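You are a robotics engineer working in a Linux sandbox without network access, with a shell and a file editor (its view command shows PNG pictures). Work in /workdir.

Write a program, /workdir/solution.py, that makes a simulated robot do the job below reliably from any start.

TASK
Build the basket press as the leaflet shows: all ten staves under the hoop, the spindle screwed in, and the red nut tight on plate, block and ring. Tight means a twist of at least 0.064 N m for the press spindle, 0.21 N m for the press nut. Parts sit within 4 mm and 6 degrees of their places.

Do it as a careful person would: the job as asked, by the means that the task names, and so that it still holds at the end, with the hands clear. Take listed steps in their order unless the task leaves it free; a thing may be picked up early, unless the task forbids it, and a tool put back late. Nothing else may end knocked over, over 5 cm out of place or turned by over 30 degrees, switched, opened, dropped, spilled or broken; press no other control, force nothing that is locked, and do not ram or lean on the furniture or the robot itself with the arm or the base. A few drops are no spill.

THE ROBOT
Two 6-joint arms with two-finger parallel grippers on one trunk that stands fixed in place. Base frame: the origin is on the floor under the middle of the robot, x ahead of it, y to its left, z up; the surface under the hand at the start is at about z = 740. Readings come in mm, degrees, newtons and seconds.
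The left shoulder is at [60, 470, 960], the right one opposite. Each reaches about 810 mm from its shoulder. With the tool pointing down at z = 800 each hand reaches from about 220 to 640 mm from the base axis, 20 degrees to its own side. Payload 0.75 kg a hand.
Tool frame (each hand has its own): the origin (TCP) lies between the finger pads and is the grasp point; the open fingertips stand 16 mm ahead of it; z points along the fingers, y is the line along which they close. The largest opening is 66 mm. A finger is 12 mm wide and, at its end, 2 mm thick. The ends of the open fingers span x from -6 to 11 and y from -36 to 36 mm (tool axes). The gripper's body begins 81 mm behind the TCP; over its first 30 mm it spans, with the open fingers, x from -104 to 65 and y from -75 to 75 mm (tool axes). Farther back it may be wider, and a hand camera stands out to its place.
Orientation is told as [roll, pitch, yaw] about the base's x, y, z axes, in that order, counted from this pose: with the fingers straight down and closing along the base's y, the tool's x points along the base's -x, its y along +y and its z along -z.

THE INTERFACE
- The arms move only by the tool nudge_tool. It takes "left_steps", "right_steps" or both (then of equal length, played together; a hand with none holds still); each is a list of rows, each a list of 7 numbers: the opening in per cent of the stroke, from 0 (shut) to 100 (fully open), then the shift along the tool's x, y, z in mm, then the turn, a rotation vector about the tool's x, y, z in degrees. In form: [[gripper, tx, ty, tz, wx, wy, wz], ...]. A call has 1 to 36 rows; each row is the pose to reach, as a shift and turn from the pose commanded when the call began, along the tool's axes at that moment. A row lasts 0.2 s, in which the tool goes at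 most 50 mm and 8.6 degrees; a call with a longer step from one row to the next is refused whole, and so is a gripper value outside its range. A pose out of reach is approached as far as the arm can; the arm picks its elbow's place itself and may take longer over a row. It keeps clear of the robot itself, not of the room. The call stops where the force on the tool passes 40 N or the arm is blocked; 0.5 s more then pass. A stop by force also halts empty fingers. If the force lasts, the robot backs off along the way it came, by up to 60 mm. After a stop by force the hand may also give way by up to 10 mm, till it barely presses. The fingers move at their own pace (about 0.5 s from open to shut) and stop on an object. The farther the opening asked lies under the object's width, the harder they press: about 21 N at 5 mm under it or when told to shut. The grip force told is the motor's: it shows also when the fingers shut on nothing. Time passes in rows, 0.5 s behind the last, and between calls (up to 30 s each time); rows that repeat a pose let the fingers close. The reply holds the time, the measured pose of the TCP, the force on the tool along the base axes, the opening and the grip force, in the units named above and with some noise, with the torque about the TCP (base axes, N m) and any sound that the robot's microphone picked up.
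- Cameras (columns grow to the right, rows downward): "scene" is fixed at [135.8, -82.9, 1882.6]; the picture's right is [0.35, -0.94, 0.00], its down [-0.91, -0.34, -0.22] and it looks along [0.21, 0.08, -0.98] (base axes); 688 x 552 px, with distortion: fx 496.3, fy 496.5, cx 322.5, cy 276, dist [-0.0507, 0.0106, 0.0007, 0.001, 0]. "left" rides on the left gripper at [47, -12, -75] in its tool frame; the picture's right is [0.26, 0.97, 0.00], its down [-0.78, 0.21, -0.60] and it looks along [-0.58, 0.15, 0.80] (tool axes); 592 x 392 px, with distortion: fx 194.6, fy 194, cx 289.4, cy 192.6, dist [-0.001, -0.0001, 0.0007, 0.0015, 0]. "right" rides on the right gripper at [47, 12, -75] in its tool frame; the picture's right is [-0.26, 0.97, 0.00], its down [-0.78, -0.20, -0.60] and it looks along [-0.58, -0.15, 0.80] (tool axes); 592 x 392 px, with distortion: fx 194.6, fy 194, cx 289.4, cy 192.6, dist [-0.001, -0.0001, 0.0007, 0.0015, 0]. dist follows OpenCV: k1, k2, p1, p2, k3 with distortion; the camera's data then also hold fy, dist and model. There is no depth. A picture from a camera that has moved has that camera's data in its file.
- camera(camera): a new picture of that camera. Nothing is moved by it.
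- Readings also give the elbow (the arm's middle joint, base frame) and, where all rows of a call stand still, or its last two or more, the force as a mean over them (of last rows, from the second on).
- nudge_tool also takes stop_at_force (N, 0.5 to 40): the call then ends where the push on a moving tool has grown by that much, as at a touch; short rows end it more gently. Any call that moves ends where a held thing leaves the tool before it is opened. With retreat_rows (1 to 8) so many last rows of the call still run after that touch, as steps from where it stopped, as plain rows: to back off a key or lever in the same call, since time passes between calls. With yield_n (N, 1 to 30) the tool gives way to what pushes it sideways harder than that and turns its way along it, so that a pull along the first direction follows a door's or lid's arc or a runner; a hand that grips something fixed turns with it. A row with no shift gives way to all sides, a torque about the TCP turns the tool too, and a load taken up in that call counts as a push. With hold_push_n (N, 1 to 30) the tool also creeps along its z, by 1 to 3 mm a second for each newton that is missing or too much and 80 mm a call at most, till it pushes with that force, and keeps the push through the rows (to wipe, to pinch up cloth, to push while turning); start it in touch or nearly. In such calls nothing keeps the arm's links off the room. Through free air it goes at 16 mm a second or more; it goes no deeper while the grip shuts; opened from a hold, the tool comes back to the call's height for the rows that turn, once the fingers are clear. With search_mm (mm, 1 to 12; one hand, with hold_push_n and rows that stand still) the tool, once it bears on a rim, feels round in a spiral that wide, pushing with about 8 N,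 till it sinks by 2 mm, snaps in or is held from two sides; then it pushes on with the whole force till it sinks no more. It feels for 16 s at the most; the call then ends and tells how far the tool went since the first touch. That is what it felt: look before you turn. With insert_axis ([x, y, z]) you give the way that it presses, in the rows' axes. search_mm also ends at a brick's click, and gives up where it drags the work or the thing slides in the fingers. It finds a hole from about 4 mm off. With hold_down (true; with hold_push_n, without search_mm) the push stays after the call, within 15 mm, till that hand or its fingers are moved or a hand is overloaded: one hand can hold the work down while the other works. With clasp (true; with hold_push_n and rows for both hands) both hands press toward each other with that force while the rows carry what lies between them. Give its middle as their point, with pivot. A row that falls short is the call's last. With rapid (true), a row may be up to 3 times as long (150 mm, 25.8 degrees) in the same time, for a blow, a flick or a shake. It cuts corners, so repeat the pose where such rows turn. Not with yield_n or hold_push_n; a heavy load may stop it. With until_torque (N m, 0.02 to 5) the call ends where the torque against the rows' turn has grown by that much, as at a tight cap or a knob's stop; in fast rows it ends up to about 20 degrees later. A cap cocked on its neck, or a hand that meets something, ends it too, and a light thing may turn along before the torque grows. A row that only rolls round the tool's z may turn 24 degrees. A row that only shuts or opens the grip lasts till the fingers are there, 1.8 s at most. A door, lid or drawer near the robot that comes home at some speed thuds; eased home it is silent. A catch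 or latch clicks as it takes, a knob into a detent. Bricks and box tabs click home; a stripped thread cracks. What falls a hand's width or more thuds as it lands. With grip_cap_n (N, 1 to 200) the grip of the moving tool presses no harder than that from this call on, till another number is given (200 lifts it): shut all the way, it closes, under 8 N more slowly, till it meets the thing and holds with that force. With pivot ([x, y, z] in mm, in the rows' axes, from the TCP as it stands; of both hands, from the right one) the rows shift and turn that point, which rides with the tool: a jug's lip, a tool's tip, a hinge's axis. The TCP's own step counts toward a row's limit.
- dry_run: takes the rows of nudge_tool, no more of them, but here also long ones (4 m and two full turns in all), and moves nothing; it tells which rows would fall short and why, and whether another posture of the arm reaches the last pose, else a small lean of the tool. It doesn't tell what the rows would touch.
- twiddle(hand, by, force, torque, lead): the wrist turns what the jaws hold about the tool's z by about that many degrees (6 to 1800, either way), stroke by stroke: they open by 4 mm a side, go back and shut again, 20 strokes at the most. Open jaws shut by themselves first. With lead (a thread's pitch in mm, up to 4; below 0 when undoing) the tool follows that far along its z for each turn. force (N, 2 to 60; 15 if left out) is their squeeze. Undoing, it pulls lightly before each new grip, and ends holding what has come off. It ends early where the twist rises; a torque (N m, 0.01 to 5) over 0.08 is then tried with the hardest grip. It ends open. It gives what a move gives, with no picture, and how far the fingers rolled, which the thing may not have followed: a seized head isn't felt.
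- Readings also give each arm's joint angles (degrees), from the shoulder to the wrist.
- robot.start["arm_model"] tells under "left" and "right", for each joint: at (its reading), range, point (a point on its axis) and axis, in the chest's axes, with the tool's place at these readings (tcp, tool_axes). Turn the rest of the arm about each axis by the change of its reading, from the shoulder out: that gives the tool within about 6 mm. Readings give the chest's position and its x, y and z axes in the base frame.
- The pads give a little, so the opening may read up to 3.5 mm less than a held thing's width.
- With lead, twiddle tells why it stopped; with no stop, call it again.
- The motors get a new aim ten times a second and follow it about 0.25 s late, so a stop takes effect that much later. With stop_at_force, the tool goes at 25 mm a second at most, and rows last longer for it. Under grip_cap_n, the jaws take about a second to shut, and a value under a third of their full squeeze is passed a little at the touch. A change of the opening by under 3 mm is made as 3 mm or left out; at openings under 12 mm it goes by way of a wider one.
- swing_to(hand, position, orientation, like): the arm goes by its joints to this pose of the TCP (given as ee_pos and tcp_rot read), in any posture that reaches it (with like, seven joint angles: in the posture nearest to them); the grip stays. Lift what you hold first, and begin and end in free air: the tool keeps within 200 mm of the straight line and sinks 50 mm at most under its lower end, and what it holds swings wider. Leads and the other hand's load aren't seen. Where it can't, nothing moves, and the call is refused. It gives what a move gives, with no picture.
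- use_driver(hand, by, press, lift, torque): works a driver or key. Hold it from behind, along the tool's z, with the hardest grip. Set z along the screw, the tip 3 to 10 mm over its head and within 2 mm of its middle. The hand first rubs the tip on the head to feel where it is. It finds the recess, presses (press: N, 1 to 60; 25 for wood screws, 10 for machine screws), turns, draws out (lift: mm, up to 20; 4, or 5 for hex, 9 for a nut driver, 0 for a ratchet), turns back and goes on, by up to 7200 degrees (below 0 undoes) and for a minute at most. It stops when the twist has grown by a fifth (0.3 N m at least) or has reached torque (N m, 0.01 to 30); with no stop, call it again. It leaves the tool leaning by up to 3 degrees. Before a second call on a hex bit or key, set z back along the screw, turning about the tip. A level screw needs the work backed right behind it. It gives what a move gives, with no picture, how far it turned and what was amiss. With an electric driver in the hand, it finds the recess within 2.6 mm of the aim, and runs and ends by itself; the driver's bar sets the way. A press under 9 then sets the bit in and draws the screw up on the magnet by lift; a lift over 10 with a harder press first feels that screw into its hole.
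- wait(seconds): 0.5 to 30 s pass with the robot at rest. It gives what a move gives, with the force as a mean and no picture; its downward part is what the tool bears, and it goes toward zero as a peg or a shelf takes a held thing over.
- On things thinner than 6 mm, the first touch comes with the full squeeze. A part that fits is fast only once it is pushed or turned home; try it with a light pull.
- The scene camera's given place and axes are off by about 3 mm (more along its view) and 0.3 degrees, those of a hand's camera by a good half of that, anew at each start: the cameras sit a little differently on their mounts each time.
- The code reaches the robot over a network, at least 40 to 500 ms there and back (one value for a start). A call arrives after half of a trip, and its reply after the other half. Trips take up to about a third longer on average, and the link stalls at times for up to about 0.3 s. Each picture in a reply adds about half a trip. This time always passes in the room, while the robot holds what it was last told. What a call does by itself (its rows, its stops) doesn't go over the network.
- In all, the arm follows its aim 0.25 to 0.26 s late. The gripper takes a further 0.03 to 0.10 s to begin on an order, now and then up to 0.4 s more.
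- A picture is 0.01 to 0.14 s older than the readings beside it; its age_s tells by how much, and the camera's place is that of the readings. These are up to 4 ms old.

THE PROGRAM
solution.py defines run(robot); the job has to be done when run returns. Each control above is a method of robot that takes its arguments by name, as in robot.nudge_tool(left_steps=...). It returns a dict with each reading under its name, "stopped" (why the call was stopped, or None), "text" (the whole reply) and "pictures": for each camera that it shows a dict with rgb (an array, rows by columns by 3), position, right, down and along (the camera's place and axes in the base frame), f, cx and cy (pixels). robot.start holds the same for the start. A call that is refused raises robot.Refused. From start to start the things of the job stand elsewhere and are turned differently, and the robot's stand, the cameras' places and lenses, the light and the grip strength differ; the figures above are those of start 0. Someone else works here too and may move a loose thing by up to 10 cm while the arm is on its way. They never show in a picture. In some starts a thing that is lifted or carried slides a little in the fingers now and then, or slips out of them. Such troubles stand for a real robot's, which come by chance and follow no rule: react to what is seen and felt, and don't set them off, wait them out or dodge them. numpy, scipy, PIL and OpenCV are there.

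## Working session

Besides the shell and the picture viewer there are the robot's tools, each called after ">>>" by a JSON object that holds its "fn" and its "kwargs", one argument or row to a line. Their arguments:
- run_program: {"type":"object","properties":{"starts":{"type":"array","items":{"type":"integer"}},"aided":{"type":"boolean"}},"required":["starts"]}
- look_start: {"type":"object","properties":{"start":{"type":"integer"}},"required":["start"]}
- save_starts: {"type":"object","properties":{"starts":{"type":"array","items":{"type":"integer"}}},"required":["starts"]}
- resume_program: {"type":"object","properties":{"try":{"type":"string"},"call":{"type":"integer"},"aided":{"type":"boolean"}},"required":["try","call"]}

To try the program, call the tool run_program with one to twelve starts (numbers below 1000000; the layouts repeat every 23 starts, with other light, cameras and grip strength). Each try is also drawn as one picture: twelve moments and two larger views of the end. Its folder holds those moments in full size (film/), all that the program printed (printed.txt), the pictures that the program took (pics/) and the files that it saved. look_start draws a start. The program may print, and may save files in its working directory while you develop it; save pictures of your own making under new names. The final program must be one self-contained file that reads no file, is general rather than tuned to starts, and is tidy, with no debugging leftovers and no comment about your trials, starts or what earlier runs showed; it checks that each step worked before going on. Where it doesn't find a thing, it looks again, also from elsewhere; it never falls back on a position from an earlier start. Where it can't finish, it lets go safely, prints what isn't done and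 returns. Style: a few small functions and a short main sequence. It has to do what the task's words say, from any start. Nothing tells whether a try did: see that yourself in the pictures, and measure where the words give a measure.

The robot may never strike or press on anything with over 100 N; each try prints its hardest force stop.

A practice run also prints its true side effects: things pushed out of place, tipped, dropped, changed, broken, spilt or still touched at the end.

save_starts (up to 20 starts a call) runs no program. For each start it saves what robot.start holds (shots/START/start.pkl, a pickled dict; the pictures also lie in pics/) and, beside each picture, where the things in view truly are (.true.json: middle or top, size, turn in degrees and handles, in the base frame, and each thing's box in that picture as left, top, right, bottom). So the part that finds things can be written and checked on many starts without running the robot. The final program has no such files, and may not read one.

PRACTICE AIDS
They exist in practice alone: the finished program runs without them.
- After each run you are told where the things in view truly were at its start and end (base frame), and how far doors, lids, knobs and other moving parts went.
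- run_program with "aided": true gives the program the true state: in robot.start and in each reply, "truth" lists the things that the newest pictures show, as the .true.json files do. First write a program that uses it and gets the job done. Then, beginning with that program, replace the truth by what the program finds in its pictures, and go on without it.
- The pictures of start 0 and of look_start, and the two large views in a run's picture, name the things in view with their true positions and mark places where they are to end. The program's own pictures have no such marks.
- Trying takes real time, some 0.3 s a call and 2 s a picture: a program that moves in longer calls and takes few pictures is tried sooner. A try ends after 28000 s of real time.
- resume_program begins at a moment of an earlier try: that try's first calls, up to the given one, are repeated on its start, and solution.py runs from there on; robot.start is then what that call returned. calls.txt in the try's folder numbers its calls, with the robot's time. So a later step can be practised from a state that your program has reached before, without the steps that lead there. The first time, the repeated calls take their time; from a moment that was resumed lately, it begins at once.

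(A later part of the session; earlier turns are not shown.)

```bash
cd /workdir && ls src dev && cat src/h_screw.py
```

```text
dev:
B0.pkl
C0.pkl
V.pkl
V2.pkl
__pycache__
ba.py
ba2.py
ba3.py
basepos.py
body.py
build.py
cov.py
cov2.py
crop.py
ctl.py
ctl2.py
dims.py
dims2.py
drift.py
dry.py
ed.py
exp.py
fake.py
falls.py
g1.py
g2.py
g3.py
grab.py
kin.py
lean.py
lean2.py
lean3.py
lib.py
lint.py
logbot.py
lost
mont.py
mont2.py
moved.py
moves.py
o.py
places.json
rd.py
rep.py
replay.py
rob.py
scenes.py
sheet.py
short.py
sv.py
t1.py
t10.py
t11.py
t12.py
t13.py
t14.py
t15.py
t16.py
t17.py
t18.py
t19.py
t2.py
t20.py
t21.py
t22.py
t3.py
t4.py
t5.py
t6.py
t7.py
t8.py
t9.py
tab.py
tail.py
tilt.py
track.py
tries.py
tune.py
tune2.py
u1.py
u2.py
u3.py
u4.py
u5.py
u6.py
u7.py
u8.py
u9.py
v1.py
v2.py
vis.py
w0.py
w1.py
w2.py
w3.py
w4.py
wp.py
ws.py
ws2.py
ws3.py
x_body.py
x_centre.py
x_drop.py
x_flip.py
x_nut.py
x_one.py
x_slant.py
x_slip.py
x_spin.py
x_twist.py
x_twist2.py
x_twist3.py
y1.py
y10.py
y11.py
y12.py
y13.py
y14.py
y15.py
y16.py
y17.py
y18.py
y19.py
y2.py
y20.py
y21.py
y22.py
y23.py
y24.py
y25.py
y26.py
y27.py
y28.py
y29.py
y3.py
y30.py
y31.py
y32.py
y33.py
y34.py
y35.py
y36.py
y37.py
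y4.py
y5.py
y6.py
y7.py
y8.py
y9.py

src:
a_geometry.py
b_models.py
c_vision.py
d_robot.py
e_plan.py
e_travel.py
f_fallen.py
f_survey.py
g_handle.py
g_install.py
g_recover.py
g_shove.py
h_screw.py
i_main.py
# ---------------------------------------------------------------- screwing

PITCH = 2.
SPINDLE_TWIST = .07                                   # N m that show it tight, a little over what is asked
NUT_PUSH = 10.                                        # N on a wing, which makes .35 N m or more
DRAG = 7.                                             # N that the joints' friction feigns at the most
SPINDLE_HOME, NUT_HOME = FLOOR - 10, FLOOR + 120      # heights of their feet over the table when tight
NUT_PLAY = (.3, .3, 1, .2, .2, 12)                    # how well its place is known after a stroke
CRANK, WING = 38., 17.5                               # where a finger pushes on a wing: radius and height
ABOVE = 42.                                           # how high the fingers are lifted to pass over the wings
FIRST, LAST = radians(275), radians(45)               # bearings between which a stroke on the nut runs


def axle_seat(cell, height, mouth=0, drops=(0,)):
    return Seat(cell.the('base'), flat(0, 0, FLOOR + height), evenly(24), mouth, drops)


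def thread_seat(cell, height, sweep, back=0):
    """The start of a thread on the axle. The nut is never turned back on it, as that would undo the spindle."""
    return axle_seat(cell, height, 3.5)._replace(angles=evenly(72), sweep=radians(sweep), back=radians(back))


def height_of(cell, thing):
    return (inv(cell.the('base').pose()) @ thing.pose())[2, 3]


def widest_stroke(cell, spindle):
    """Hand, grip and directions of the fingers (falling) for the longest stroke on the spindle."""
    best, foot = (-np.inf,), spindle.pose()[:3, 3]
    for arm in cell.arms:
        space, ahead = Space(cell, arm, other_at_rest(cell, arm)), heading(foot - SHOULDER[arm.side])
        for grip in GRIPS['spindle']:
            angles = []
            for angle in ahead + radians(np.arange(90, -91, -5)):
                q = arm.link.solve(flat(*foot, angle) @ grip.tool)
                angles = angles[-20:] + [angle] if strain(q) < 12 and space.gap(q, grip.spread, 6) > 5 else []
                merit, middle = len(angles) - grip.cost / 2, flat(*foot, (angles or [0])[len(angles) // 2]) @ grip.tool
                if merit > best[0] and (not angles or space.way_out(middle, grip.spread, 45) is not None):
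                    best = merit, arm, grip, angles
    if len(best[3]) < 7:
        raise Trouble('neither hand can turn the spindle')
    return best[1:]


def screw_spindle(cell, spindle):
    """Turns the spindle stroke by stroke till it is down and tight, and then on till the jaws slip on it."""
    arm, grip, angles = widest_stroke(cell, spindle)
    say('strokes', arm.side, len(angles) * 5 - 5, describe(Plan(0, arm, grip, None, None)), now(cell))  #dbg
    base, middle, due = cell.the('base'), angles[len(angles) // 2], (height_of(cell, spindle) - SPINDLE_HOME) / PITCH
    angles, tight = np.linspace(angles[0], angles[-1], len(angles) // 3 + 1), False

    def tool(angle):
        return flat(*spindle.pose()[:3, 3], angle) @ grip.tool

    def direction():
        return middle + (heading((arm.link.pose() @ inv(grip.tool))[:, 0]) - middle + pi) % (2 * pi) - pi

    def stroke(**stops):
        """Takes a new grip and turns. Returns whether the twist has stopped it."""
        nonlocal due
        arm.trace([tool(angle) for angle in angles[::-1] if angle > direction()] or [tool(angles[0])])
        arm.settle(np.zeros(3), tool(angles[0])[:3, 3], 2.5)
        close_on(arm, grip, 'spindle')
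        first = direction()
        reached = arm.wring([tool(angle) for angle in angles[1:]], **stops)
        due -= (first - direction()) / (2 * pi)
        spindle.put(flat(0, 0, SPINDLE_HOME + PITCH * max(due, 0)), IN_SEAT['spindle'], base)
        say('  stroke %.2f' % due, 'FELT' if reached else '', arm.width, arm.force, arm.torque, truth(cell, spindle))  #dbg
        arm.grip(grip.spread)
        return reached

    reach_for(cell, arm, spindle, inv(spindle.pose()) @ tool(middle), grip.spread)
    while not tight and due > -1.7:
        tight = stroke(until_torque=SPINDLE_TWIST) if due < 1 else stroke()
    stroke()                                          # the arm springs back at a stop, which eases the thread
    while due > -.4:
        stroke()
    arm.trace([tool(angle) for angle in angles[::-1] if angle < middle] + [tool(middle)])
    leave(cell, arm)
    confirm(cell, spindle, axle_seat(cell, SPINDLE_HOME - FLOOR), 0, [arm])
    if not tight:
        raise Trouble('the spindle does not feel tight')


class Crank(namedtuple('Crank', 'arm ahead tilt')):
    """A way to push the nut's wings round with shut fingers. Bearings count from the direction ahead."""

    def tool(self, nut, bearing, lift=0.):
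        azimuth = self.ahead + np.interp(bearing, (LAST, FIRST), radians([-22, 28]))
        radius = CRANK + 5 * min(cos(bearing), 0) ** 2        # on the near side the fingers' inner edge pushes
        at = nut.pose()[:3, 3] + rot(2, self.ahead + bearing) @ (radius, 0, lift)
        return pose(p=at) @ pinch(azimuth, self.tilt + self.tilt / 8 * cos(bearing), 0, WING)

    def bearing(self, nut):
        """Where the fingers cross the height of the wings."""
        tool = self.arm.link.pose()
        at = (tool @ inv(pinch(heading(tool[:, 2]), np.arccos(-tool[2, 2]), 0, WING)) - nut.pose())[:3, 3]
        return (heading(at) - self.ahead) % (2 * pi)

    def onward(self, nut):
        return -rot(2, self.ahead + self.bearing(nut))[:, 1]

    def push(self, nut):
        return -self.arm.force @ self.onward(nut)


def best_crank(cell, nut):
    best, least, lifts = None, np.inf, (NUT_HOME - height_of(cell, nut), ABOVE)
    for arm in cell.arms:
        space = Space(cell, arm, other_at_rest(cell, arm), [nut])
        for turn, tilt in product(range(-30, 31, 10), range(15, 66, 5)):
            crank = Crank(arm, heading(nut.pose()[:3, 3] - SHOULDER[arm.side]) + radians(turn), radians(tilt))
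            postures = [arm.link.solve(crank.tool(nut, b, lift)) for b in np.linspace(LAST, FIRST, 9) for lift in lifts]
            cost = max(map(strain, postures)) + ((tilt - 25) / 8) ** 2
            if cost < least and min(space.gap(q, 0, 5) for q in postures[::2]) > 3:
                best, least = crank, cost
    if best is None:
        raise Trouble('neither hand can turn the nut')
    return best


def bear_on(crank, nut, drag):
    """Pushes ever harder on a wing that holds the fingers back. Returns whether the nut is tight."""
    force, at, net = 3, crank.bearing(nut), 0
    with suppress(Trouble):
        while at > LAST + radians(10) and force < 3 * NUT_PUSH and net < NUT_PUSH:
            crank.arm.trace([crank.tool(nut, at - radians(3))], force * crank.onward(nut))
            before, at = at, crank.bearing(nut)
            force += 1 if at > before - radians(6) else 0
            net = max(net, crank.push(nut) - np.interp(at, *zip(*sorted(drag.items()))))
            say('  push %.0f at %.0f %.1f net %.1f' % (force, np.degrees(at), crank.push(nut), net), crank.arm.force, truth(crank.arm.cell, nut))  #dbg
    return net > .8 * NUT_PUSH


def push_wing(crank, nut, bearings, drag):
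    """Pushes a wing on step by step. Returns whether the nut is tight.

    drag gathers, by bearing, the push that the joints' friction feigns while the nut turns freely.
    """
    for bearing in bearings:
        crank.arm.trace([crank.tool(nut, bearing + radians(a)) for a in (5, 0)])
        if crank.bearing(nut) > bearing + radians(11) or crank.push(nut) > drag.get(bearing, DRAG) + 4:
            return bear_on(crank, nut, drag)
        drag[bearing] = min(drag.get(bearing, np.inf), crank.push(nut))
    return False


def find_wing(cell, crank, nut):
    """Looks at the nut. Returns the bearing at which the fingers go down behind a wing, and the way left to screw."""
    base = cell.the('base')
    places = [(nut.local() @ flat(0, 0, 0, a), NUT_PLAY, base) for a in radians(range(0, 180, 20))]
    if guess(sight(cell, [crank.arm], base, nut)[0], nut, places, .65) < SEEN:
        raise Trouble('the nut is not where it was')
    entry = FIRST - (FIRST - radians(40) + crank.ahead - heading(nut.pose()[:, 0])) % pi
    say('  entry %.0f height %.1f' % (np.degrees(entry), height_of(cell, nut) - NUT_HOME), truth(cell, nut))  #dbg
    return entry, height_of(cell, nut) - NUT_HOME


def screw_nut(cell, nut):
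    """Pushes the nut's wings round, half a turn a stroke, till it is down and tight."""
    crank, base, tight = best_crank(cell, nut), cell.the('base'), False
    arm, steps, drag = crank.arm, np.arange(LAST, FIRST, radians(10))[::-1], {0: DRAG, 2 * pi: DRAG}
    say('crank', arm.side, np.degrees(crank[1:]), now(cell))  #dbg
    park(cell, cell.other(arm))
    leave(cell, arm)
    arm.grip(0)
    approach(cell, arm, crank.tool(nut, LAST, ABOVE), 6)
    arm.line(crank.tool(nut, LAST, ABOVE))
    for _ in range(24):
        entry, height = find_wing(cell, crank, nut)
        loose, bearings = height > 3.5, steps[steps < entry - .05]
        if tight and not loose:
            return
        arm.trace([crank.tool(nut, bearing, ABOVE) for bearing in np.linspace(LAST, entry, 9)]
                  + [crank.tool(nut, entry, lift) for lift in np.linspace(ABOVE, 0, 4)[1:]])
        if loose:
            arm.trace([crank.tool(nut, bearing) for bearing in bearings[:-1]])
        tight = push_wing(crank, nut, bearings[-1:] if loose else bearings, drag)
        finger = crank.bearing(nut)
        back = min(finger + .25, FIRST)
        arm.trace([crank.tool(nut, back, lift) for lift in np.linspace(0, ABOVE, 4)]
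                  + [crank.tool(nut, bearing, ABOVE) for bearing in np.linspace(back, LAST, 9) if finger > LAST + .2])
        yaw = crank.ahead + finger - radians(18) - heading(base.pose()[:, 0])
        nut.put(flat(0, 0, NUT_HOME + max(height - PITCH / 2, 0), yaw), NUT_PLAY, base)
    raise Trouble('the nut is not tight')
```

```bash
cd /workdir && cat src/g_handle.py
```

```text
# ---------------------------------------------------------------- picking and placing

RIM = circle_points(12, 0, 6)
OFFER = Offer(None, flat(380, 0, 840), {radians(a): 0 for a in (-90, -75, 75, 90)}, 0, (0,))
SIDEWAYS = [Offer(None, pose(rot(0, a), (360, 0, 920)), {pi / 2: 0, -pi / 2: 0}, 0, (0,)) for a in (pi / 2, -pi / 2)]
OFFSETS = np.array([(0, 0), (0, 0), (1.5, 0), (-.8, 1.3), (-.8, -1.3)])


def shows(views, things):
    """How many pieces of the things' edges lie in these pictures."""
    return sum(len(view.edgelets(things)[0]) for view in views) if things else 0


def sight(cell, eyes, anchor, without=None):
    """New pictures, fitted to the anchor and its parts, and to all else if little of that shows.

    Returns them and the share of the edges found.
    """
    views, loose = [cell.view(eye) for eye in eyes], [eye.link for eye in eyes]
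    kit = [t for t in cell.kit(anchor) if t is not without] if anchor else []
    others, count = [t for t in cell.landmarks() if t not in kit and t is not without], shows(views, kit)
    if count < 60 + 40 * (kit[:1] != [cell.the('base')]) and shows(views, others) > 30:
        refit(views, others, loose)
    if not kit or anchor.kind == 'base' and count < 25:
        return views, 1
    return views, refit(views, kit, loose + [anchor] * (anchor.kind != 'base'))


def watch(cell, arm, eyes, anchor=None):
    """Finds out anew how the held part lies in the fingers and over the anchor."""
    thing, (views, share) = arm.held, sight(cell, eyes, anchor)
    if share < SEEN:
        raise Trouble(f'the place for the {thing.kind} is not where it was')
    shiny = thing.kind == 'spindle'               # the near camera cannot tell the distance of shiny steel
    first, second = (views[1:], []) if shiny else (views[:1], views[1:])
    thing.loosen(.3 * shiny)
    if first and refit(first, [thing], [thing]) < SEEN and shows(first, [thing]) >= 25 * shiny:
        hanging = inv(thing.pivot) @ thing.local()
        swings = [thing.pivot @ pose(rot(1, radians(a))) @ hanging for a in (0, 20, -20, 40, -40)]
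        if guess(first, thing, [(T, np.multiply(IN_HAND, 7), arm.link, thing.pivot) for T in swings]) < SEEN - .1:
            raise Trouble(f'the {thing.kind} has shifted in the fingers')
    if second:
        thing.loosen(1)
        refit(second, [thing], [])


def turned(A, B):
    return norm(rotvec(A[:3, :3].T @ B[:3, :3]))


def reach_for(cell, arm, thing, tool, opening):
    """Sets the open fingers at the pose tool in the thing's frame, looking on the way that it is still there."""
    if not cell.other(arm).held:
        park(cell, cell.other(arm))
    leave(cell, arm)
    arm.grip(opening)
    back, space = approach(cell, arm, thing.pose() @ tool, 45), Space(cell, arm)
    postures = {length: arm.link.solve(shifted(thing.pose() @ tool, length * back)) for length in range(8, 45, 4)}
    back *= next((length for length, q in postures.items() if q is not None and space.gap(q, opening) > 6.5), 45)
    for look in range(3):
        if sight(cell, [arm], thing.parent if isinstance(thing.parent, Thing) else thing)[1] < SEEN:
            raise Trouble(f'the {thing.kind} is not where it was')
        if not look or turned(arm.link.pose(), thing.pose() @ tool) > radians(2.5) and look < 2:
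            arm.line(shifted(thing.pose() @ tool, back))
        else:
            break
    for share in (1, .5, 0):
        arm.settle(np.zeros(3), (thing.pose() @ tool)[:3, 3] + share * back, 1.3 if share else .8)


def close_on(arm, grip, name):
    arm.grip(0)
    if abs(arm.width - grip.width + 1) > 3.5:
        raise Trouble(f'the fingers missed the {name}')


def pick(cell, arm, grip, thing, tool):
    """Takes the thing from where it stands, or from the other hand, with the tool at that pose in its frame."""
    other, support, doubt = cell.other(arm), thing.parent, 1 if thing.upright() else 3
    reach_for(cell, arm, thing, tool, grip.spread)
    miss = inv(arm.link.pose()) @ thing.pose() @ tool
    close_on(arm, grip, thing.kind)
    say('  gripped', arm.width, 'miss', miss[:3, 3], np.degrees(rotvec(miss[:3, :3])))  #dbg
    squared = twist([miss[0, 3], 0, miss[2, 3], 0, rotvec(miss[:3, :3])[1], 0])
    thing.put(squared @ inv(grip.tool), np.multiply(IN_HAND, doubt), arm.link, PADS)
    arm.held, thing.grip = thing, grip
    if other.held:
        other.held = None
        other.grip(grip.spread + 10)
        park(cell, other)
    elif support and support.kind != 'base':
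        support.loosen(.3)
    arm.settle(np.zeros(3), arm.link.pose()[:3, 3] + (thing.depth + 10) * UP, 3)
    thing.depth = 0
    leave(cell, arm)
    refit([cell.view(arm)], [thing], [thing])
    say('  in hand', err(thing.local() @ grip.tool, np.eye(4)), truth(cell, thing))  #dbg


def align(cell, arm, seat, angle, offset, eyes):
    """Brings the held part square over the seat, its foot a little above the mouth."""
    thing = arm.held
    swivels = thing.kind == 'spindle'             # a touch at its foot turns it in the fingers
    for look in range(5):
        if not look or turned(thing.pose(), seat.pose(0, angle)) > radians(2) and look < 3:
            arm.line(seat.pose(seat.mouth + 7 + 6 * swivels, angle) @ inv(thing.local()))
        watch(cell, arm, eyes, seat.parent)
        if swivels and seat.sweep and turned(thing.local(), inv(thing.grip.tool)) > radians(8):
            raise Trouble('the spindle has turned in the fingers')
        goal = tf(seat.pose(seat.mouth + 5), (*offset, 0))
        miss = norm((goal - thing.pose()[:3, 3]) * [1, 1, .3])
        say('  align', err(thing.pose(), seat.pose(seat.mouth + 5, angle)), truth(cell, thing))  #dbg
        arm.settle(thing.local()[:3, 3], goal)
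        if miss < 2.5 and (look > 1 or turned(thing.pose(), seat.pose(0, angle)) < radians(2)):
            return


def descend(arm, goal, mouth):
    """Lowers the held part's foot to the goal, or till it bears on something. Returns the way asked for in vain."""
    foot, owed, sunk = arm.held.local()[:3, 3], 0., 0.
    at = tf(arm.link.pose(), foot)
    while owed < (9 if sunk < 2 else 20) and at[2] > goal[2] + .5 and arm.force[2] < 20:
        across = (goal - at)[:2] * (at[2] > mouth + 1 + min(owed, 2))
        step = min(at[2] - goal[2] + 1, 1 if norm(across) > 1.2 else 5 if at[2] > mouth - 12 else 12)
        arm.slide(at, np.r_[across, -step])
        before, at = at, tf(arm.link.pose(), foot)
        sunk = before[2] - at[2]
        owed = max(owed * (sunk < max(.6 * step, 2)) + step - sunk, 0)
        say('  down', at - goal, '%.1f' % owed, arm.force)  #dbg
    return owed


def wiggle(arm, seat, angle, drop):
    """Rocks a part that sticks on its way in. Returns the way asked for in vain, downward."""
    thing, height = arm.held, seat.height(arm.held)
    aim = max(height - 10, drop - 2)
    poses = [seat.pose(aim, angle + radians(a)) for a in (0, 1.5, 3, 1, -1, -3, -1, 1, 2, 0, 0)]
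    if thing.kind == 'hoop' and height > seat.mouth - 4:      # circling catches the staves that lean outward
        poses = [shifted(poses[0], by) for by in circle_points(4, 0, 16)] + poses[-2:]
    arm.trace([T @ inv(thing.local()) for T in poses])
    say('  wiggled', err(arm.held.pose(), seat.pose(0, angle)), arm.force, truth(arm.cell, thing))  #dbg
    return max(seat.height(thing) - aim, 0)


def push_in(cell, arm, seat, angle, drop, offset, eyes):
    """Works the held part down for as long as it goes. Returns whether it is far enough in to be let go."""
    thing = arm.held
    for _ in range(8):
        owed = descend(arm, tf(seat.pose(drop), (*offset, -2 * (drop == 0))), seat.pose(seat.mouth)[2, 3])
        height = seat.height(thing)
        if height > drop + 4:
            owed = wiggle(arm, seat, angle, drop)
        if not drop + 4 < seat.height(thing) < height - 5:
            break
    arm.link.loosen(3)
    watch(cell, arm, eyes, seat.parent)
    height = seat.height(thing)
    say('  height %.1f owed %.1f' % (height, owed), truth(cell, thing))  #dbg
    arm.shift(.7 * owed * UP)
    return height < max(drop + 3.5, min(seat.mouth - (5.5 if any(offset) else 8), drop + 25))


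def start_thread(cell, arm, seat, angle, drop, offset, eyes):
    """Turns the held part into its thread. Returns whether it then holds against a pull."""
    hand = inv(arm.held.local())
    with suppress(Trouble):                       # a thread may take with a jolt that stops the arm
        descend(arm, tf(seat.pose(drop), (*offset, -2)), seat.pose(seat.mouth)[2, 3])
    turns = *np.linspace(0, seat.back, 5)[1:], *np.linspace(seat.back, -seat.sweep, 9)[1:]
    arm.trace([seat.pose(-5, angle + turn) @ hand for turn in turns])
    at, asked = arm.link.pose()[:3, 3], 0
    for pull in (22, 12):
        arm.slide(at, pull * UP)
        asked, risen = asked + pull, arm.link.pose()[2, 3] - at[2]
        say('  pulled', arm.link.pose()[:3, 3] - at, arm.force, truth(arm.cell, arm.held))  #dbg
        if risen > 12:
            break
        if arm.force[2] < -7:
            arm.shift(.7 * (risen - asked) * UP)
            return True
    return False


def lower(cell, arm, seat, angle, drop, eyes):
    """Lets the held part down into the seat, trying beside the first place if it won't go in."""
    thing = arm.held
    for offset in OFFSETS * (2 if thing.kind == 'hoop' else 1):
        align(cell, arm, seat, angle, offset, eyes)
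        if (start_thread if seat.sweep else push_in)(cell, arm, seat, angle, drop, offset, eyes):
            return
        arm.slide(thing.pose()[:3, 3], max(seat.mouth + 7 - seat.height(thing), 0) * UP)
        thing.loosen(1)
    raise Trouble(f'the {thing.kind} does not go into its place')


def confirm(cell, thing, seat, angle, eyes):
    """Makes sure in new pictures that the thing is down on the seat."""
    there, play = seat.local @ flat(0, 0, 0, angle), IN_SEAT[thing.kind] if seat.parent else ON_TABLE
    sigma = np.add(play, (0, 0, 0, 1.5 * (thing.kind == 'stave'), 0, 10 * (thing.kind == 'nut')))
    thing.put(there, sigma, seat.parent)
    views = sight(cell, eyes, seat.parent, thing)[0]
    share = guess(views, thing, [(there, sigma + (0, 0, z, 0, 0, 0), seat.parent) for z in (0, 6)], 1)
    share = share if share > SEEN else refit(views, [thing], [thing])
    say('  placed', err(thing.pose(), seat.pose(0, angle)), truth(cell, thing))  #dbg
    if share < SEEN or not seat.under(thing):
        raise Trouble(f'the {thing.kind} is not in its place')
    thing.put(shifted(thing.local(), (there - thing.local())[2, 3] * UP), play, seat.parent)


def best_end(cell, arm, seat, tool=None):
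    """The best way to bring the held part to the seat, as it lies in the fingers now or with the tool as given."""
    grip = arm.held.grip._replace(tool=inv(arm.held.local()) if tool is None else tool)
    return roomiest(Space(cell, arm, loaded=False), grip, rated(arm, gives(seat, grip)), np.inf)


def show(cell, arm):
    """Holds the part out in the open for the other hand's camera, which sees how it leans."""
    end = best_end(cell, arm, OFFER._replace(angles=evenly(24)))
    if end.poses:
        travel(cell, arm, arm.link.solve(end.poses[0]))
        arm.held.loosen(2)
        watch(cell, arm, [arm] + post(cell, cell.other(arm), [arm.held]))
        say('  shown', err(arm.held.local() @ arm.held.grip.tool, np.eye(4)), truth(cell, arm.held))  #dbg
        park(cell, cell.other(arm))


def place(cell, arm, seat, planned=None):
    """Puts the held part on the seat, lets go, and checks that it stands there."""
    thing, other, eyes = arm.held, cell.other(arm), [arm]
    planned = best_end(cell, arm, seat).choice or planned
    if planned is None:
        raise Trouble(f'no room to put the {thing.kind} down')
    angle, drop = planned

    def tool(height, turn=0.):
        return seat.pose(height, angle - turn) @ inv(thing.local())

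    approach(cell, arm, tool(seat.mouth + HOVER), 12)
    views = sight(cell, eyes, seat.parent)[0]
    if refit(views, [thing], [thing] * (thing.kind != 'spindle')) < SEEN - .1 and thing.kind == 'spindle':
        raise Trouble('the spindle has shifted in the fingers')
    if thing.kind != 'stave' or not views[0].in_sight(tf(seat.pose(seat.mouth), RIM), views[0].eye(), []).all():
        arm.line(tool(seat.mouth + HOVER))
        stages = (drop, 0), (drop, -seat.back), (drop, seat.sweep), (drop + 50, seat.sweep)
        postures = [arm.link.solve(tool(*stage)) for stage in stages]
        eyes += post(cell, other, [thing, seat.parent or thing], [arm.q] + [q for q in postures if q is not None])
    lower(cell, arm, seat, angle, drop, eyes)
    if thing.kind == 'hoop':
        arm.settle(thing.local()[:3, 3], seat.pose(seat.height(thing))[:3, 3])
    arm.grip(thing.grip.spread)
    arm.held, thing.depth = None, seat.mouth
    thing.put(seat.local @ flat(0, 0, 0, angle - seat.sweep), IN_SEAT[thing.kind], seat.parent)
    leave(cell, arm)
    for neighbour in cell.fitted:
        neighbour.loosen(1 if thing.kind == 'hoop' else .3)
    confirm(cell, thing, seat, angle - seat.sweep, eyes)
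```

```bash
cd /workdir && cat src/g_recover.py
```

```text
# ---------------------------------------------------------------- after a mishap

ON_HOOP = radians(24)             # the lean of a spindle that has toppled inside the basket
LYING, LEANING = (2.5, 2.5, .5, .3, .3, 2), (2, 2, 3, 2, 2, 8)      # how far off a first find of a fallen part may be
PROOF = {'stave': (.68, .55), 'spindle': (.6, .48)}       # shares of the edges that end a first and a second search


def lose(thing):
    if thing.lost_at is None:
        thing.lost_at = np.r_[thing.middle()[:2], TABLE + 40]
    thing.put(NOWHERE, ON_TABLE)


def let_go(cell, arm):
    """Opens the fingers a little and draws them out. Where a part that they held has got to is not known."""
    if arm.held:
        lose(arm.held)
    arm.held = None
    if arm.opening == 0:
        arm.grip(arm.width + 10)
    leave(cell, arm)


def put_away(cell, arm):
    """Sets down what the hand holds in the easiest free place, else where it belongs, else by feel on the table."""
    thing, own = arm.held, [] if isinstance(cell.work.seat, Offer) else [cell.work.seat]

    def effort(seat):
        return best_end(cell, arm, seat).cost + 10 * (seat.parent is cell.the('base'))

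    with suppress(Trouble):
        show(cell, arm)
    for seat in sorted(stopovers(cell, thing.kind), key=effort)[:2] + own:
        with suppress(Trouble):
            if arm.held and arm.width > EMPTY:
                place(cell, arm, seat)
    if arm.held and arm.width > EMPTY:
        tool = overturned(thing.kind) @ thing.grip.tool if thing.grip.tool[2, 2] > 0 else thing.grip.tool
        ends = [best_end(cell, arm, seat, tool) for seat in table_spots(cell, thing.kind)]
        if not any(end.poses for end in ends):
            raise Trouble(f'no room to put the {thing.kind} down')
        low, high = min(ends, key=lambda end: end.cost).poses
        approach(cell, arm, high, 12)
        descend(arm, (low @ thing.local())[:3, 3] - 12 * UP, TABLE + 20)


def free_hands(cell):
    for arm in sorted(cell.arms, key=lambda arm: arm.held is not None):
        if arm.held and arm.width > EMPTY and (isinstance(cell.work.seat, Offer) or not cell.work.seat.under(arm.held)):
            put_away(cell, arm)
        let_go(cell, arm)


def resting_places(cell, thing, seat, views):
    """Where a lost part may be, as arguments of put: in a seat close by, or, if it is long, anyhow."""
    winged = thing.kind == 'nut'
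    sigma = np.multiply(IN_SEAT[thing.kind], (1, 1, 5, 3, 1, 20 if winged else 1))
    for spot in [seat] + stopovers(cell, thing.kind):
        if spot.parent and norm((spot.pose()[:3, 3] - thing.lost_at)[:2]) < 60:
            for angle in radians(range(0, 180, 20 if winged else 180)):
                thing.depth = spot.mouth
                yield spot.local @ flat(0, 0, 0, angle), sigma, spot.parent
    floor = cell.the('base').pose() @ flat(0, 0, FLOOR - 3)
    if thing.kind == 'spindle' and norm((floor[:3, 3] - thing.lost_at)[:2]) < 60:
        for T in (floor @ flat(0, 0, 0, angle) @ pose(rot(1, ON_HOOP)) for angle in evenly(24)):
            yield T, (1.5, 4, 3, 4, 4, .1), None, T @ pose(p=(0, 0, 112))
    if thing.kind in FALLEN_GRIPS:
        thing.put(NOWHERE, ON_TABLE)
        for T in islice(toppled(cell, thing, views), 6):
            yield T @ pose(p=-thing.body.middle), LYING, None, pose(p=T[:3, 3])
            if .1 < abs(T[2, 2]) < .98:
                yield T @ pose(p=-thing.body.middle), LEANING, None, T


def search(cell, thing, seat):
    """Looks for a lost part around the place where it was last, then around the likeliest. Returns the pictures."""
    views, target = [], thing.lost_at
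    for needed in PROOF.get(thing.kind, [.55]):
        views += look_around(cell, target)
        share = guess(views, thing, resting_places(cell, thing, seat, views))
        say('  searched %.2f' % share, thing.parent and thing.parent.kind, thing.middle(), thing.pose()[2, :3], truth(cell, thing))  #dbg
        if share > needed:
            if thing.kind == 'spindle' and abs(thing.pose()[2, 2]) < .5:
                tell_ends(views, thing)
            thing.lost_at, thing.depth = None, thing.depth if thing.parent else 0
            return views
        target = thing.middle() if share > SEEN else target
        lose(thing)
    if thing.kind not in FALLEN_GRIPS:
        survey(cell, [thing])
        thing.lost_at, thing.depth = None, 0
    return views


def knocked_over(cell, thing, views):
    """The staves that a part has struck out of the rack as it fell."""
    racked = [t for t in cell.every('stave') if t.parent is cell.the('rack') and thing.parent is None]
    return [t for t in racked if norm(t.middle() - thing.middle()) < 130 and fit_all(views, [t]) < SEEN - .1]


def tell_sides(cell, nut):
    """Of the two ways up that the nut may stand, takes that in which its wings cover most red in new pictures."""
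    views = [view for view in look_around(cell, nut.middle()) if view.fit([nut], .3)]
    wings, other = nut.body.cloud[abs(nut.body.cloud[:, 0]) > 18], nut.pose() @ overturned('nut')

    def redness(T):
        colours = np.vstack([view.sample(view.project(tf(T, wings), view.last.eye)[None])[0] for view in views])
        return np.mean(colours[:, 0] > 1.4 * colours[:, 1])

    say('  red', views and (redness(nut.pose()), redness(other)), truth(cell, nut))  #dbg
    if views and redness(other) > redness(nut.pose()) + .03:
        nut.put(other, ON_TABLE)


def recover(cell):
    """Frees the hands, and makes sure where the part in work is and what it stands in."""
    free_hands(cell)
    if cell.work:
        thing, seat = cell.work
        if thing.lost_at is None:
            stand = thing.parent or thing
            views = inspect(cell, [thing, stand])
            if stand.kind not in ('base', *FALLEN_GRIPS) and refit(views, cell.kit(stand), [stand]) < SEEN + .1:
                survey(cell, [stand])
            elif refit(views, [thing], [thing]) < SEEN + .1:
                lose(thing)
        if thing.lost_at is not None:
            for other in knocked_over(cell, thing, search(cell, thing, seat)):
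                lose(other)
                search(cell, other, seat)
        if thing.kind == 'nut' and thing.parent is None:
            tell_sides(cell, thing)
        cell.work = None
```

```bash
cd /workdir && cat src/g_install.py src/i_main.py && grep -n "IN_SEAT" src/*.py | head -30 && cat dev/logbot.py dev/replay.py
```

```text
# ---------------------------------------------------------------- getting a part to its seat

class Ghost(namedtuple('Ghost', 'kind depth T')):
    """A part as it would stand somewhere."""

    def pose(self):
        return self.T


Work = namedtuple('Work', 'thing seat')


def pocket(cell, k):
    return Seat(cell.the('base'), POCKETS[k], evenly(2), 18, (0, 5, 9))


def table_spots(cell, kind):
    spots = [flat(x, y, TABLE) for y in (0, 70, -70, 140, -140, 250, -250) for x in (360, 300, 420)]
    return [Seat(None, T, evenly(24), 0, (1,)) for T in spots
            if all(t.body.distance(tf(inv(t.pose()) @ T, BODIES[kind].cloud), 30) > 25 for t in cell.standing())]


def stopovers(cell, kind):
    """Free places where a part can stand for a while."""
    if kind == 'spindle':
        return [Seat(cell.the('holder'), flat(0, 0, 6), evenly(24), 34, (0, 8))]
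    if kind == 'stave':
        seats = [Seat(cell.the('rack'), S, evenly(2), 18, (0, 5, 9)) for S in SLOTS]
        seats += [pocket(cell, k) for k in range(5 if len(cell.fitted) < 5 else 10)]
        staves = [t for t in cell.standing() if t.kind == kind]
        return [seat for seat in seats if not any(
            seat.under(t) or t.body.distance(tf(inv(t.pose()) @ seat.pose(), t.body.cloud), 2) <= 1 for t in staves)]
    return table_spots(cell, kind)


def on_its_head(thing):
    return thing.kind in OVERTURNED_GRIPS and thing.pose()[2, 2] < -.9


def usable_grips(cell, things, arms):
    """The grips worth trying on these things; those that have just failed cost more."""
    kind = things[0].kind
    grips = OVERTURNED_GRIPS[kind] if on_its_head(things[0]) else GRIPS[kind]
    if not all(thing.upright() for thing in things):
        grips = [g for g in grips + FALLEN_GRIPS.get(kind, []) if choose(cell, things, None, [g], arms).arm]
    return [g._replace(cost=g.cost + 6 * sum(g.tool is failed.tool for failed in cell.failed_grips)) for g in grips]


def spindle_move(cell, spindle, grips, seat, plan):
    """Passes the spindle to the other hand if that one is better placed, or stands a fallen one up in its holder."""
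    ideal, holder = choose(cell, [], seat, GRIPS['spindle'], cell.arms), stopovers(cell, 'spindle')[0]
    if ideal.cost < plan.cost - (2.5 if spindle.upright() and ideal.arm is not plan.arm else 10):
        low = PASSING_GRIPS if spindle.upright() else [grip for grip in grips if grip.tool[2, 3] < 75]
        if (first := choose(cell, [spindle], OFFER, low, [cell.other(ideal.arm)])).cost < max(plan.cost - 10, 8):
            return first, OFFER
        if not spindle.upright() and (first := choose(cell, [spindle], holder, grips, cell.arms)).cost < plan.cost - 10:
            return first, holder
    return plan, seat


def next_move(cell, things, seat):
    """A plan for one of the things, and where it ends: on the seat or, if that is too awkward, half way."""
    kind, arms = things[0].kind, [arm for arm in cell.arms if not arm.held]
    grips = usable_grips(cell, things, arms)
    if on_its_head(things[0]):
        return min(((choose(cell, things, end, grips, arms), end) for end in SIDEWAYS), key=lambda move: move[0].cost)
    plan, end = choose(cell, things, seat, grips, arms), seat
    if not grips or kind == 'spindle' and len(arms) < 2:
        return plan, end
    if kind == 'spindle':
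        return spindle_move(cell, things[0], grips, seat, plan)
    least = plan.cost - 10
    if plan.cost > 12 and choose(cell, [], seat, GRIPS[kind], cell.arms).cost < least:
        for stop in islice(stopovers(cell, kind), 12):
            second = choose(cell, [Ghost(kind, stop.mouth, stop.pose())], seat, GRIPS[kind], cell.arms)
            first = choose(cell, things, stop, grips, arms) if second.cost < least else second
            if max(first.cost, second.cost) < least:
                plan, end, least = first, stop, max(first.cost, second.cost) - 2
    return plan, end


def first_move(cell, things, seat):
    """As next_move, but a fallen part that is hard to get at is first pushed into the open."""
    plan, end = next_move(cell, things, seat)
    for _ in range(3):
        if plan.cost < 30 or not any(shove(cell, thing, seat) for thing in things):
            break
        plan, end = next_move(cell, things, seat)
    return plan, end


def plan_move(cell, things, seat):
    """The next move toward the seat; a part that has gone astray comes first if it can be got at."""
    astray = [t for t in things if t.parent in (None, cell.the('base'))]
    groups = (astray, 0), ([t for t in things if t not in astray], 25)
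    moves = [(*first_move(cell, group, seat), wait) for group, wait in groups if group]
    moves = [move for move in moves if move[0].arm]
    if not moves:
        cell.work = Work((astray or things)[0], seat)
        if cell.work.thing.parent is None and cell.work.thing.kind in FALLEN_GRIPS:
            lose(cell.work.thing)                 # it may have been seen wrongly
        raise Trouble(f'neither hand can bring the {things[0].kind} to its place')
    return min(moves, key=lambda move: move[0].cost + move[2])[:2]


def install(cell, kind, seat):
    """Brings a part of that kind onto the seat, unless one stands there."""
    things = [t for t in cell.every(kind) if t not in cell.fitted]
    for _ in range(5):
        for thing in (t for t in things if t.parent is seat.parent and seat.under(t)):
            cell.fitted.append(thing)
            cell.work, cell.failed_grips = None, []
            return
        plan, end = plan_move(cell, things, seat)
        say('plan', kind, describe(plan), 'to', 'seat' if end is seat else end.pose()[:3, 3], now(cell))  #dbg
        (thing, tool), arm = plan.take.choice, plan.arm
        things, cell.work, unsure = [thing], Work(thing, end), kind == 'spindle' or not thing.upright()
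        cell.failed_grips.append(plan.grip)
        pick(cell, arm, plan.grip, thing, tool)
        if isinstance(end, Offer):
            travel(cell, arm, arm.link.solve(plan.give.poses[0]))
        else:
            if unsure:
                show(cell, arm)
            place(cell, arm, end, plan.give.choice)
        cell.failed_grips.pop()
    raise Trouble(f'the {kind} is not in its place')
# ---------------------------------------------------------------- the job

PATIENCE = 6                      # mishaps in a row after which a step is given up


def stave_order(cell, pockets):
    """The order that leaves most room for the last pockets, and leaves these to a hand that can fetch the staves."""
    staves = [t for t in cell.every('stave') if t not in cell.fitted]
    full = {k: t for k, t in product(pockets, staves) if pocket(cell, k).under(t)}
    loose = [t for t in staves if t not in full.values()]
    far = {arm: bool(loose) and choose(cell, loose, None, usable_grips(cell, loose, [arm]), [arm]).cost > 20
           for arm in cell.arms}
    order, left, bare = [], list(pockets), copy(cell)
    bare.things = [t for t in cell.things if t not in full.values()]

    def cost_as_last(k):
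        bare.fences = cell.fences + [(BODIES['stave'], pocket(cell, j).pose()) for j in left if j != k]
        return 15 * (k in full) + min(choose(bare, [], pocket(cell, k), GRIPS['stave'], [arm]).cost
                                      + far[arm] * (12 if order else 40) for arm in cell.arms)

    while left:
        order.insert(0, min(left, key=cost_as_last))
        left.remove(order[0])
    return order


def set_staves(cell, pockets):
    """Fills these pockets. After a mishap, staves may be moved from one of them to another to make room."""
    del cell.fitted[pockets[0]:]
    for k in stave_order(cell, pockets):
        say('POCKET', k, mark(cell))  #dbg
        install(cell, 'stave', pocket(cell, k))


def hoop_seat(cell):
    return Seat(cell.the('base'), flat(0, 0, FLOOR + 85, radians(-72)), evenly(10), 15, (2, 5, 8))


def centre_hoop(cell, limit):
    """The staves have play in their pockets; shifts the hoop to the middle if they lean."""
    hoop, seat = cell.the('hoop'), hoop_seat(cell)

    def unsettle():
        for thing in cell.fitted:
            thing.loosen(1)

    for _ in range(4):
        if norm(hoop.local()[:2, 3]) < limit:
            return
        _, arm, grip, take, _ = choose(cell, [hoop], None, GRIPS['hoop'], cell.arms)
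        if arm is None:
            break
        reach_for(cell, arm, *take.choice, grip.spread)
        eyes = [arm] + post(cell, cell.other(arm), [hoop], [arm.q])
        close_on(arm, grip, 'hoop')
        for _ in range(4):
            unsettle()
            sight(cell, eyes, seat.parent)
            miss = (seat.pose() - hoop.pose())[:3, 3] * (1, 1, 0)
            say('  centring', miss, arm.force, truth(cell, hoop))  #dbg
            if norm(miss) < 1:
                break
            arm.settle(np.zeros(3), arm.link.pose()[:3, 3] + .8 * miss)
        arm.grip(grip.spread)
        leave(cell, arm)
        unsettle()
        confirm(cell, hoop, seat, 0, eyes)
    if norm(hoop.local()[:2, 3]) > 4:
        print('The hoop may sit too far off the middle.')


def look_over(cell):
    """Looks at the finished press, and puts the hoop right if it has shifted."""
    base = cell.the('base')
    for thing in cell.fitted:
        thing.loosen(.5)
    if refit(inspect(cell, [cell.the('hoop'), base]), cell.kit(base), [arm.link for arm in cell.arms]) < SEEN - .1:
        raise Trouble('the press does not look as it should')
    say('  hoop', cell.the('hoop').local()[:3, 3], truth(cell, cell.the('hoop')))  #dbg
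    centre_hoop(cell, 3)


STEPS = {
    'finding the parts': find_parts,
    'the first five staves': lambda cell: set_staves(cell, range(5)),
    'the other five staves': lambda cell: set_staves(cell, range(5, 10)),
    'the hoop': lambda cell: install(cell, 'hoop', hoop_seat(cell)),
    'centring the hoop': lambda cell: centre_hoop(cell, 2.4),
    'starting the spindle': lambda cell: install(cell, 'spindle', thread_seat(cell, -1, 30, back=30)),
    'screwing the spindle in': lambda cell: screw_spindle(cell, cell.the('spindle')),
    'the plate': lambda cell: install(cell, 'plate', axle_seat(cell, 0, 136, (3, 12, 20, 28, 36))),
    'the block': lambda cell: install(cell, 'block', axle_seat(cell, 88, 48, (3, 10, 18))),
    'the ring': lambda cell: install(cell, 'ring', axle_seat(cell, 110, 26, (3, 8))),
    'starting the nut': lambda cell: install(cell, 'nut', thread_seat(cell, 132.5, 46)),
    'tightening the nut': lambda cell: screw_nut(cell, cell.the('nut')),
    'the last look': look_over,
}


def attempt(cell, step):
    """Does a step, going on with it after a mishap for as long as that gets anywhere. Returns whether it is done."""
    mishaps = []
    while mishaps.count(len(cell.fitted)) < PATIENCE:
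        try:
            if not cell.__dict__.pop('mended', True): recover(cell)  #dbg
            if mishaps:
                recover(cell)
            STEPS[step](cell)
            return True
        except Exception as trouble:              # a calculation without a result is a reason to look again, too
            print(f'Trouble with {step}: {trouble}.')
            isinstance(trouble, Trouble) or say(traceback.format_exc())  #dbg
            say('TROUBLE', trouble, mark(cell))  #dbg
            mishaps.append(len(cell.fitted))
    return False


def stand_down(cell):
    """Sets down what is still held and takes the hands away."""
    with suppress(Exception):
        free_hands(cell)
    for arm in cell.arms:
        with suppress(Exception):
            park(cell, arm)


def run(robot):
    cell, undone = Cell(robot), list(STEPS)
    cell, undone = resumed(cell, undone)  #dbg
    say('STEP', undone[0], mark(cell, undone))  #dbg
    while undone and attempt(cell, undone[0]):
        undone.pop(0)
        say('STEP', undone[:1], mark(cell, undone))  #dbg
    stand_down(cell)
    print('Not done: ' + ', '.join(undone) if undone else 'The press is built.')
src/c_vision.py:8:IN_SEAT = defaultdict(lambda: (.4, .4, .1, .2, .2, .3), stave=(.3, .3, .1, .8, .3, .4), hoop=(2, 2, .1, .2, .2, .3))
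src/c_vision.py:81:        sigma = IN_HAND if isinstance(self.parent, Linkage) else IN_SEAT[self.kind] if self.parent else ON_TABLE
src/d_robot.py:167:        thing.put(local, np.multiply(IN_SEAT[kind], .5), parent)
src/g_handle.py:197:    there, play = seat.local @ flat(0, 0, 0, angle), IN_SEAT[thing.kind] if seat.parent else ON_TABLE
src/g_handle.py:251:    thing.put(seat.local @ flat(0, 0, 0, angle - seat.sweep), IN_SEAT[thing.kind], seat.parent)
src/g_recover.py:57:    sigma = np.multiply(IN_SEAT[thing.kind], (1, 1, 5, 3, 1, 20 if winged else 1))
src/h_screw.py:67:        spindle.put(flat(0, 0, SPINDLE_HOME + PITCH * max(due, 0)), IN_SEAT['spindle'], base)
import pickle
class Log:
    """records every call; saved as log.pkl"""
    def __init__(s,robot): s.robot=robot;s.start=robot.start;s.Refused=robot.Refused;s.log=[("start",{},robot.start)];s.before=0
    def __getattr__(s,name):
        def f(**k):
            try: r=getattr(s.robot,name)(**k)
            except s.robot.Refused as e:
                s.log.append((name,k,{'refused':str(e)}));print('REFUSED',name,e);raise
            s.log.append((name,k,r));return r
        return f
    def save(s): pickle.dump(s.log,open('log.pkl','wb'))
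class Replay:
    class Refused(Exception): pass
    def __init__(s,run): s.log=pickle.load(open(f'/workdir/runs/{run}/log.pkl','rb'));s.start=s.log[0][2];s.n=0
    def __getattr__(s,name):
        def f(**k):
            s.n+=1;n,_,r=s.log[s.n];assert n==name,(s.n,n,name)
            if 'refused' in r: raise s.Refused(r['refused'])
            return r
        return f
"""Replays a logged try offline. replay(run, ck, stop) -> module namespace, cell; hooks: on_fit(ns,cell,views,things,share)"""
import sys,os,glob,pickle,re,numpy as np,cv2
from PIL import Image
sys.path.insert(0,'/workdir/dev')
from sheet import sheet
class Stop(BaseException): pass
class Refused(Exception): pass
def load_log(run):
    log=pickle.load(open(f'/workdir/runs/{run}/log.pkl','rb'))
    pngs=[f for f in sorted(glob.glob(f'/workdir/runs/{run}/pics/*.png'),key=lambda f:int(os.path.basename(f).split('_')[0])) if not os.path.basename(f).startswith('000')]
    cams=[e for e in log if e[1]=='camera']
    files=dict(zip([e[0] for e in cams][::-1],pngs[::-1]))
    return log,files
class Replay:
    Refused=Refused
    def __init__(s,run,ck,stop):
        s.log,s.files=load_log(run);s.stop=stop
        s.start=pickle.load(open(f'/workdir/runs/{run}/start.pkl','rb'))
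        s.i=next(i for i,e in enumerate(s.log) if e[0]>ck or 'refused' in e[3] and e[0]==ck)
    def __getattr__(s,name):
        if name=='adopt': raise AttributeError
        def call(**k):
            if s.i>=len(s.log): raise Stop
            n,nm,kw,r=s.log[s.i]
            if n>s.stop: raise Stop
            if nm!=name: print('DIVERGED at',n,nm,name);raise Stop
            s.i+=1
            if 'refused' in r: raise Refused(r['refused'])
            r=dict(r)
            if name=='camera': r['pictures']={c:{**p,'rgb':np.array(Image.open(s.files[n]).convert('RGB'))} for c,p in r['pictures'].items()}
            return r
        return call
def replay(run,ck,stop,on_fit=None,current=False,patch=None):
    os.makedirs('/tmp/replay',exist_ok=True);os.chdir('/tmp/replay')
    if current:
        import build;src=build.source()
    else: src=open(f'/workdir/runs/{run}/solution.py').read()
    src=re.sub(r'\nRESUME = .*','\nRESUME = %r'%((run,ck),) if ck else '\nRESUME = None',src)
    if not os.path.exists(f'/workdir/runs/{run}/ck%04d.pkl'%ck): print('no checkpoint')
    ns={'__name__':'prog'};exec(compile(src,'solution.py','exec'),ns);box=[]
    res=ns['resumed']
    def resumed(c,u):
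        c,u=res(c,u);box.append(c);return c,u
    ns['resumed']=resumed;ns['mark']=lambda *a:''
    if on_fit:
        refit=ns['refit']
        def hooked(views,things,*a,**k):
            share=refit(views,things,*a,**k);on_fit(ns,box[0],views,things,share);return share
        ns['refit']=hooked
    if patch: patch(ns)
    ns['Log'].save=lambda s:None
    try: ns['run'](Replay(run,ck,stop))
    except Stop: pass
    os.chdir('/workdir')
    return ns,box[0]
def paint(rgb,polys,scale=3,box=None,gamma=.7,dots=None):
    im=((rgb/255.)**gamma*255).astype(np.uint8);x0,y0,x1,y1=box or (0,0,im.shape[1],im.shape[0])
    im=cv2.resize(im[y0:y1,x0:x1],None,fx=scale,fy=scale,interpolation=cv2.INTER_CUBIC)
    f=lambda uv:(((np.clip(uv,-3000,3000)-[x0,y0]+.5)*scale-.5)*16).astype(np.int32)
    for c,ls in polys:
        for uv in ls: cv2.polylines(im,[f(uv)],False,c,1,cv2.LINE_AA,4)
    return im
def overlay(v,things,size=None,out=520,bare=False):
    C=v.eye();L=[];sc=v.occluders()
    for t in things: L+=list(v.visible(t,C,sc)[1])
    h,w=v.image.shape[:2]
    c=np.array(L)[:,1] if L else np.array([[0,0],[w,h]]);size=int(min(size or (c.max(0)-c.min(0)).max()+40,h));c=(c.min(0)+c.max(0))/2
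    x0=int(np.clip(c[0]-size/2,0,w-size));y0=int(np.clip(c[1]-size/2,0,h-size))
    return paint(v.picture['rgb'],[] if bare else [((0,255,0),L)],out/size,(x0,y0,x0+size,y0+size),.8)
if __name__=='__main__':
    "replay.py RUN kind|all calls... : overlays after the fits"
    run,kind,calls=sys.argv[1],sys.argv[2],[int(a) for a in sys.argv[3:]]
    ck=int(os.environ.get("CK",-1));ck=ck if ck>=0 else max(int(f[-8:-4]) for f in glob.glob(f'/workdir/runs/{run}/ck*.pkl') if int(f[-8:-4])<min(calls))
    ims={}
    def on_fit(ns,cell,views,things,share):
        for v in views:
            if v.tag[1] in calls and kind in ('all',things[0].kind):
                ims[v.tag[1]]=overlay(v,cell.things if kind=='all' else things,size=int(os.environ.get('SIZE',0)),out=int(os.environ.get('OUT',520)))
    replay(run,ck,max(calls)+1,on_fit)
    sheet(list(ims.values()),'/workdir/view/a.png',min(3,len(ims)),labels=list(ims))
```

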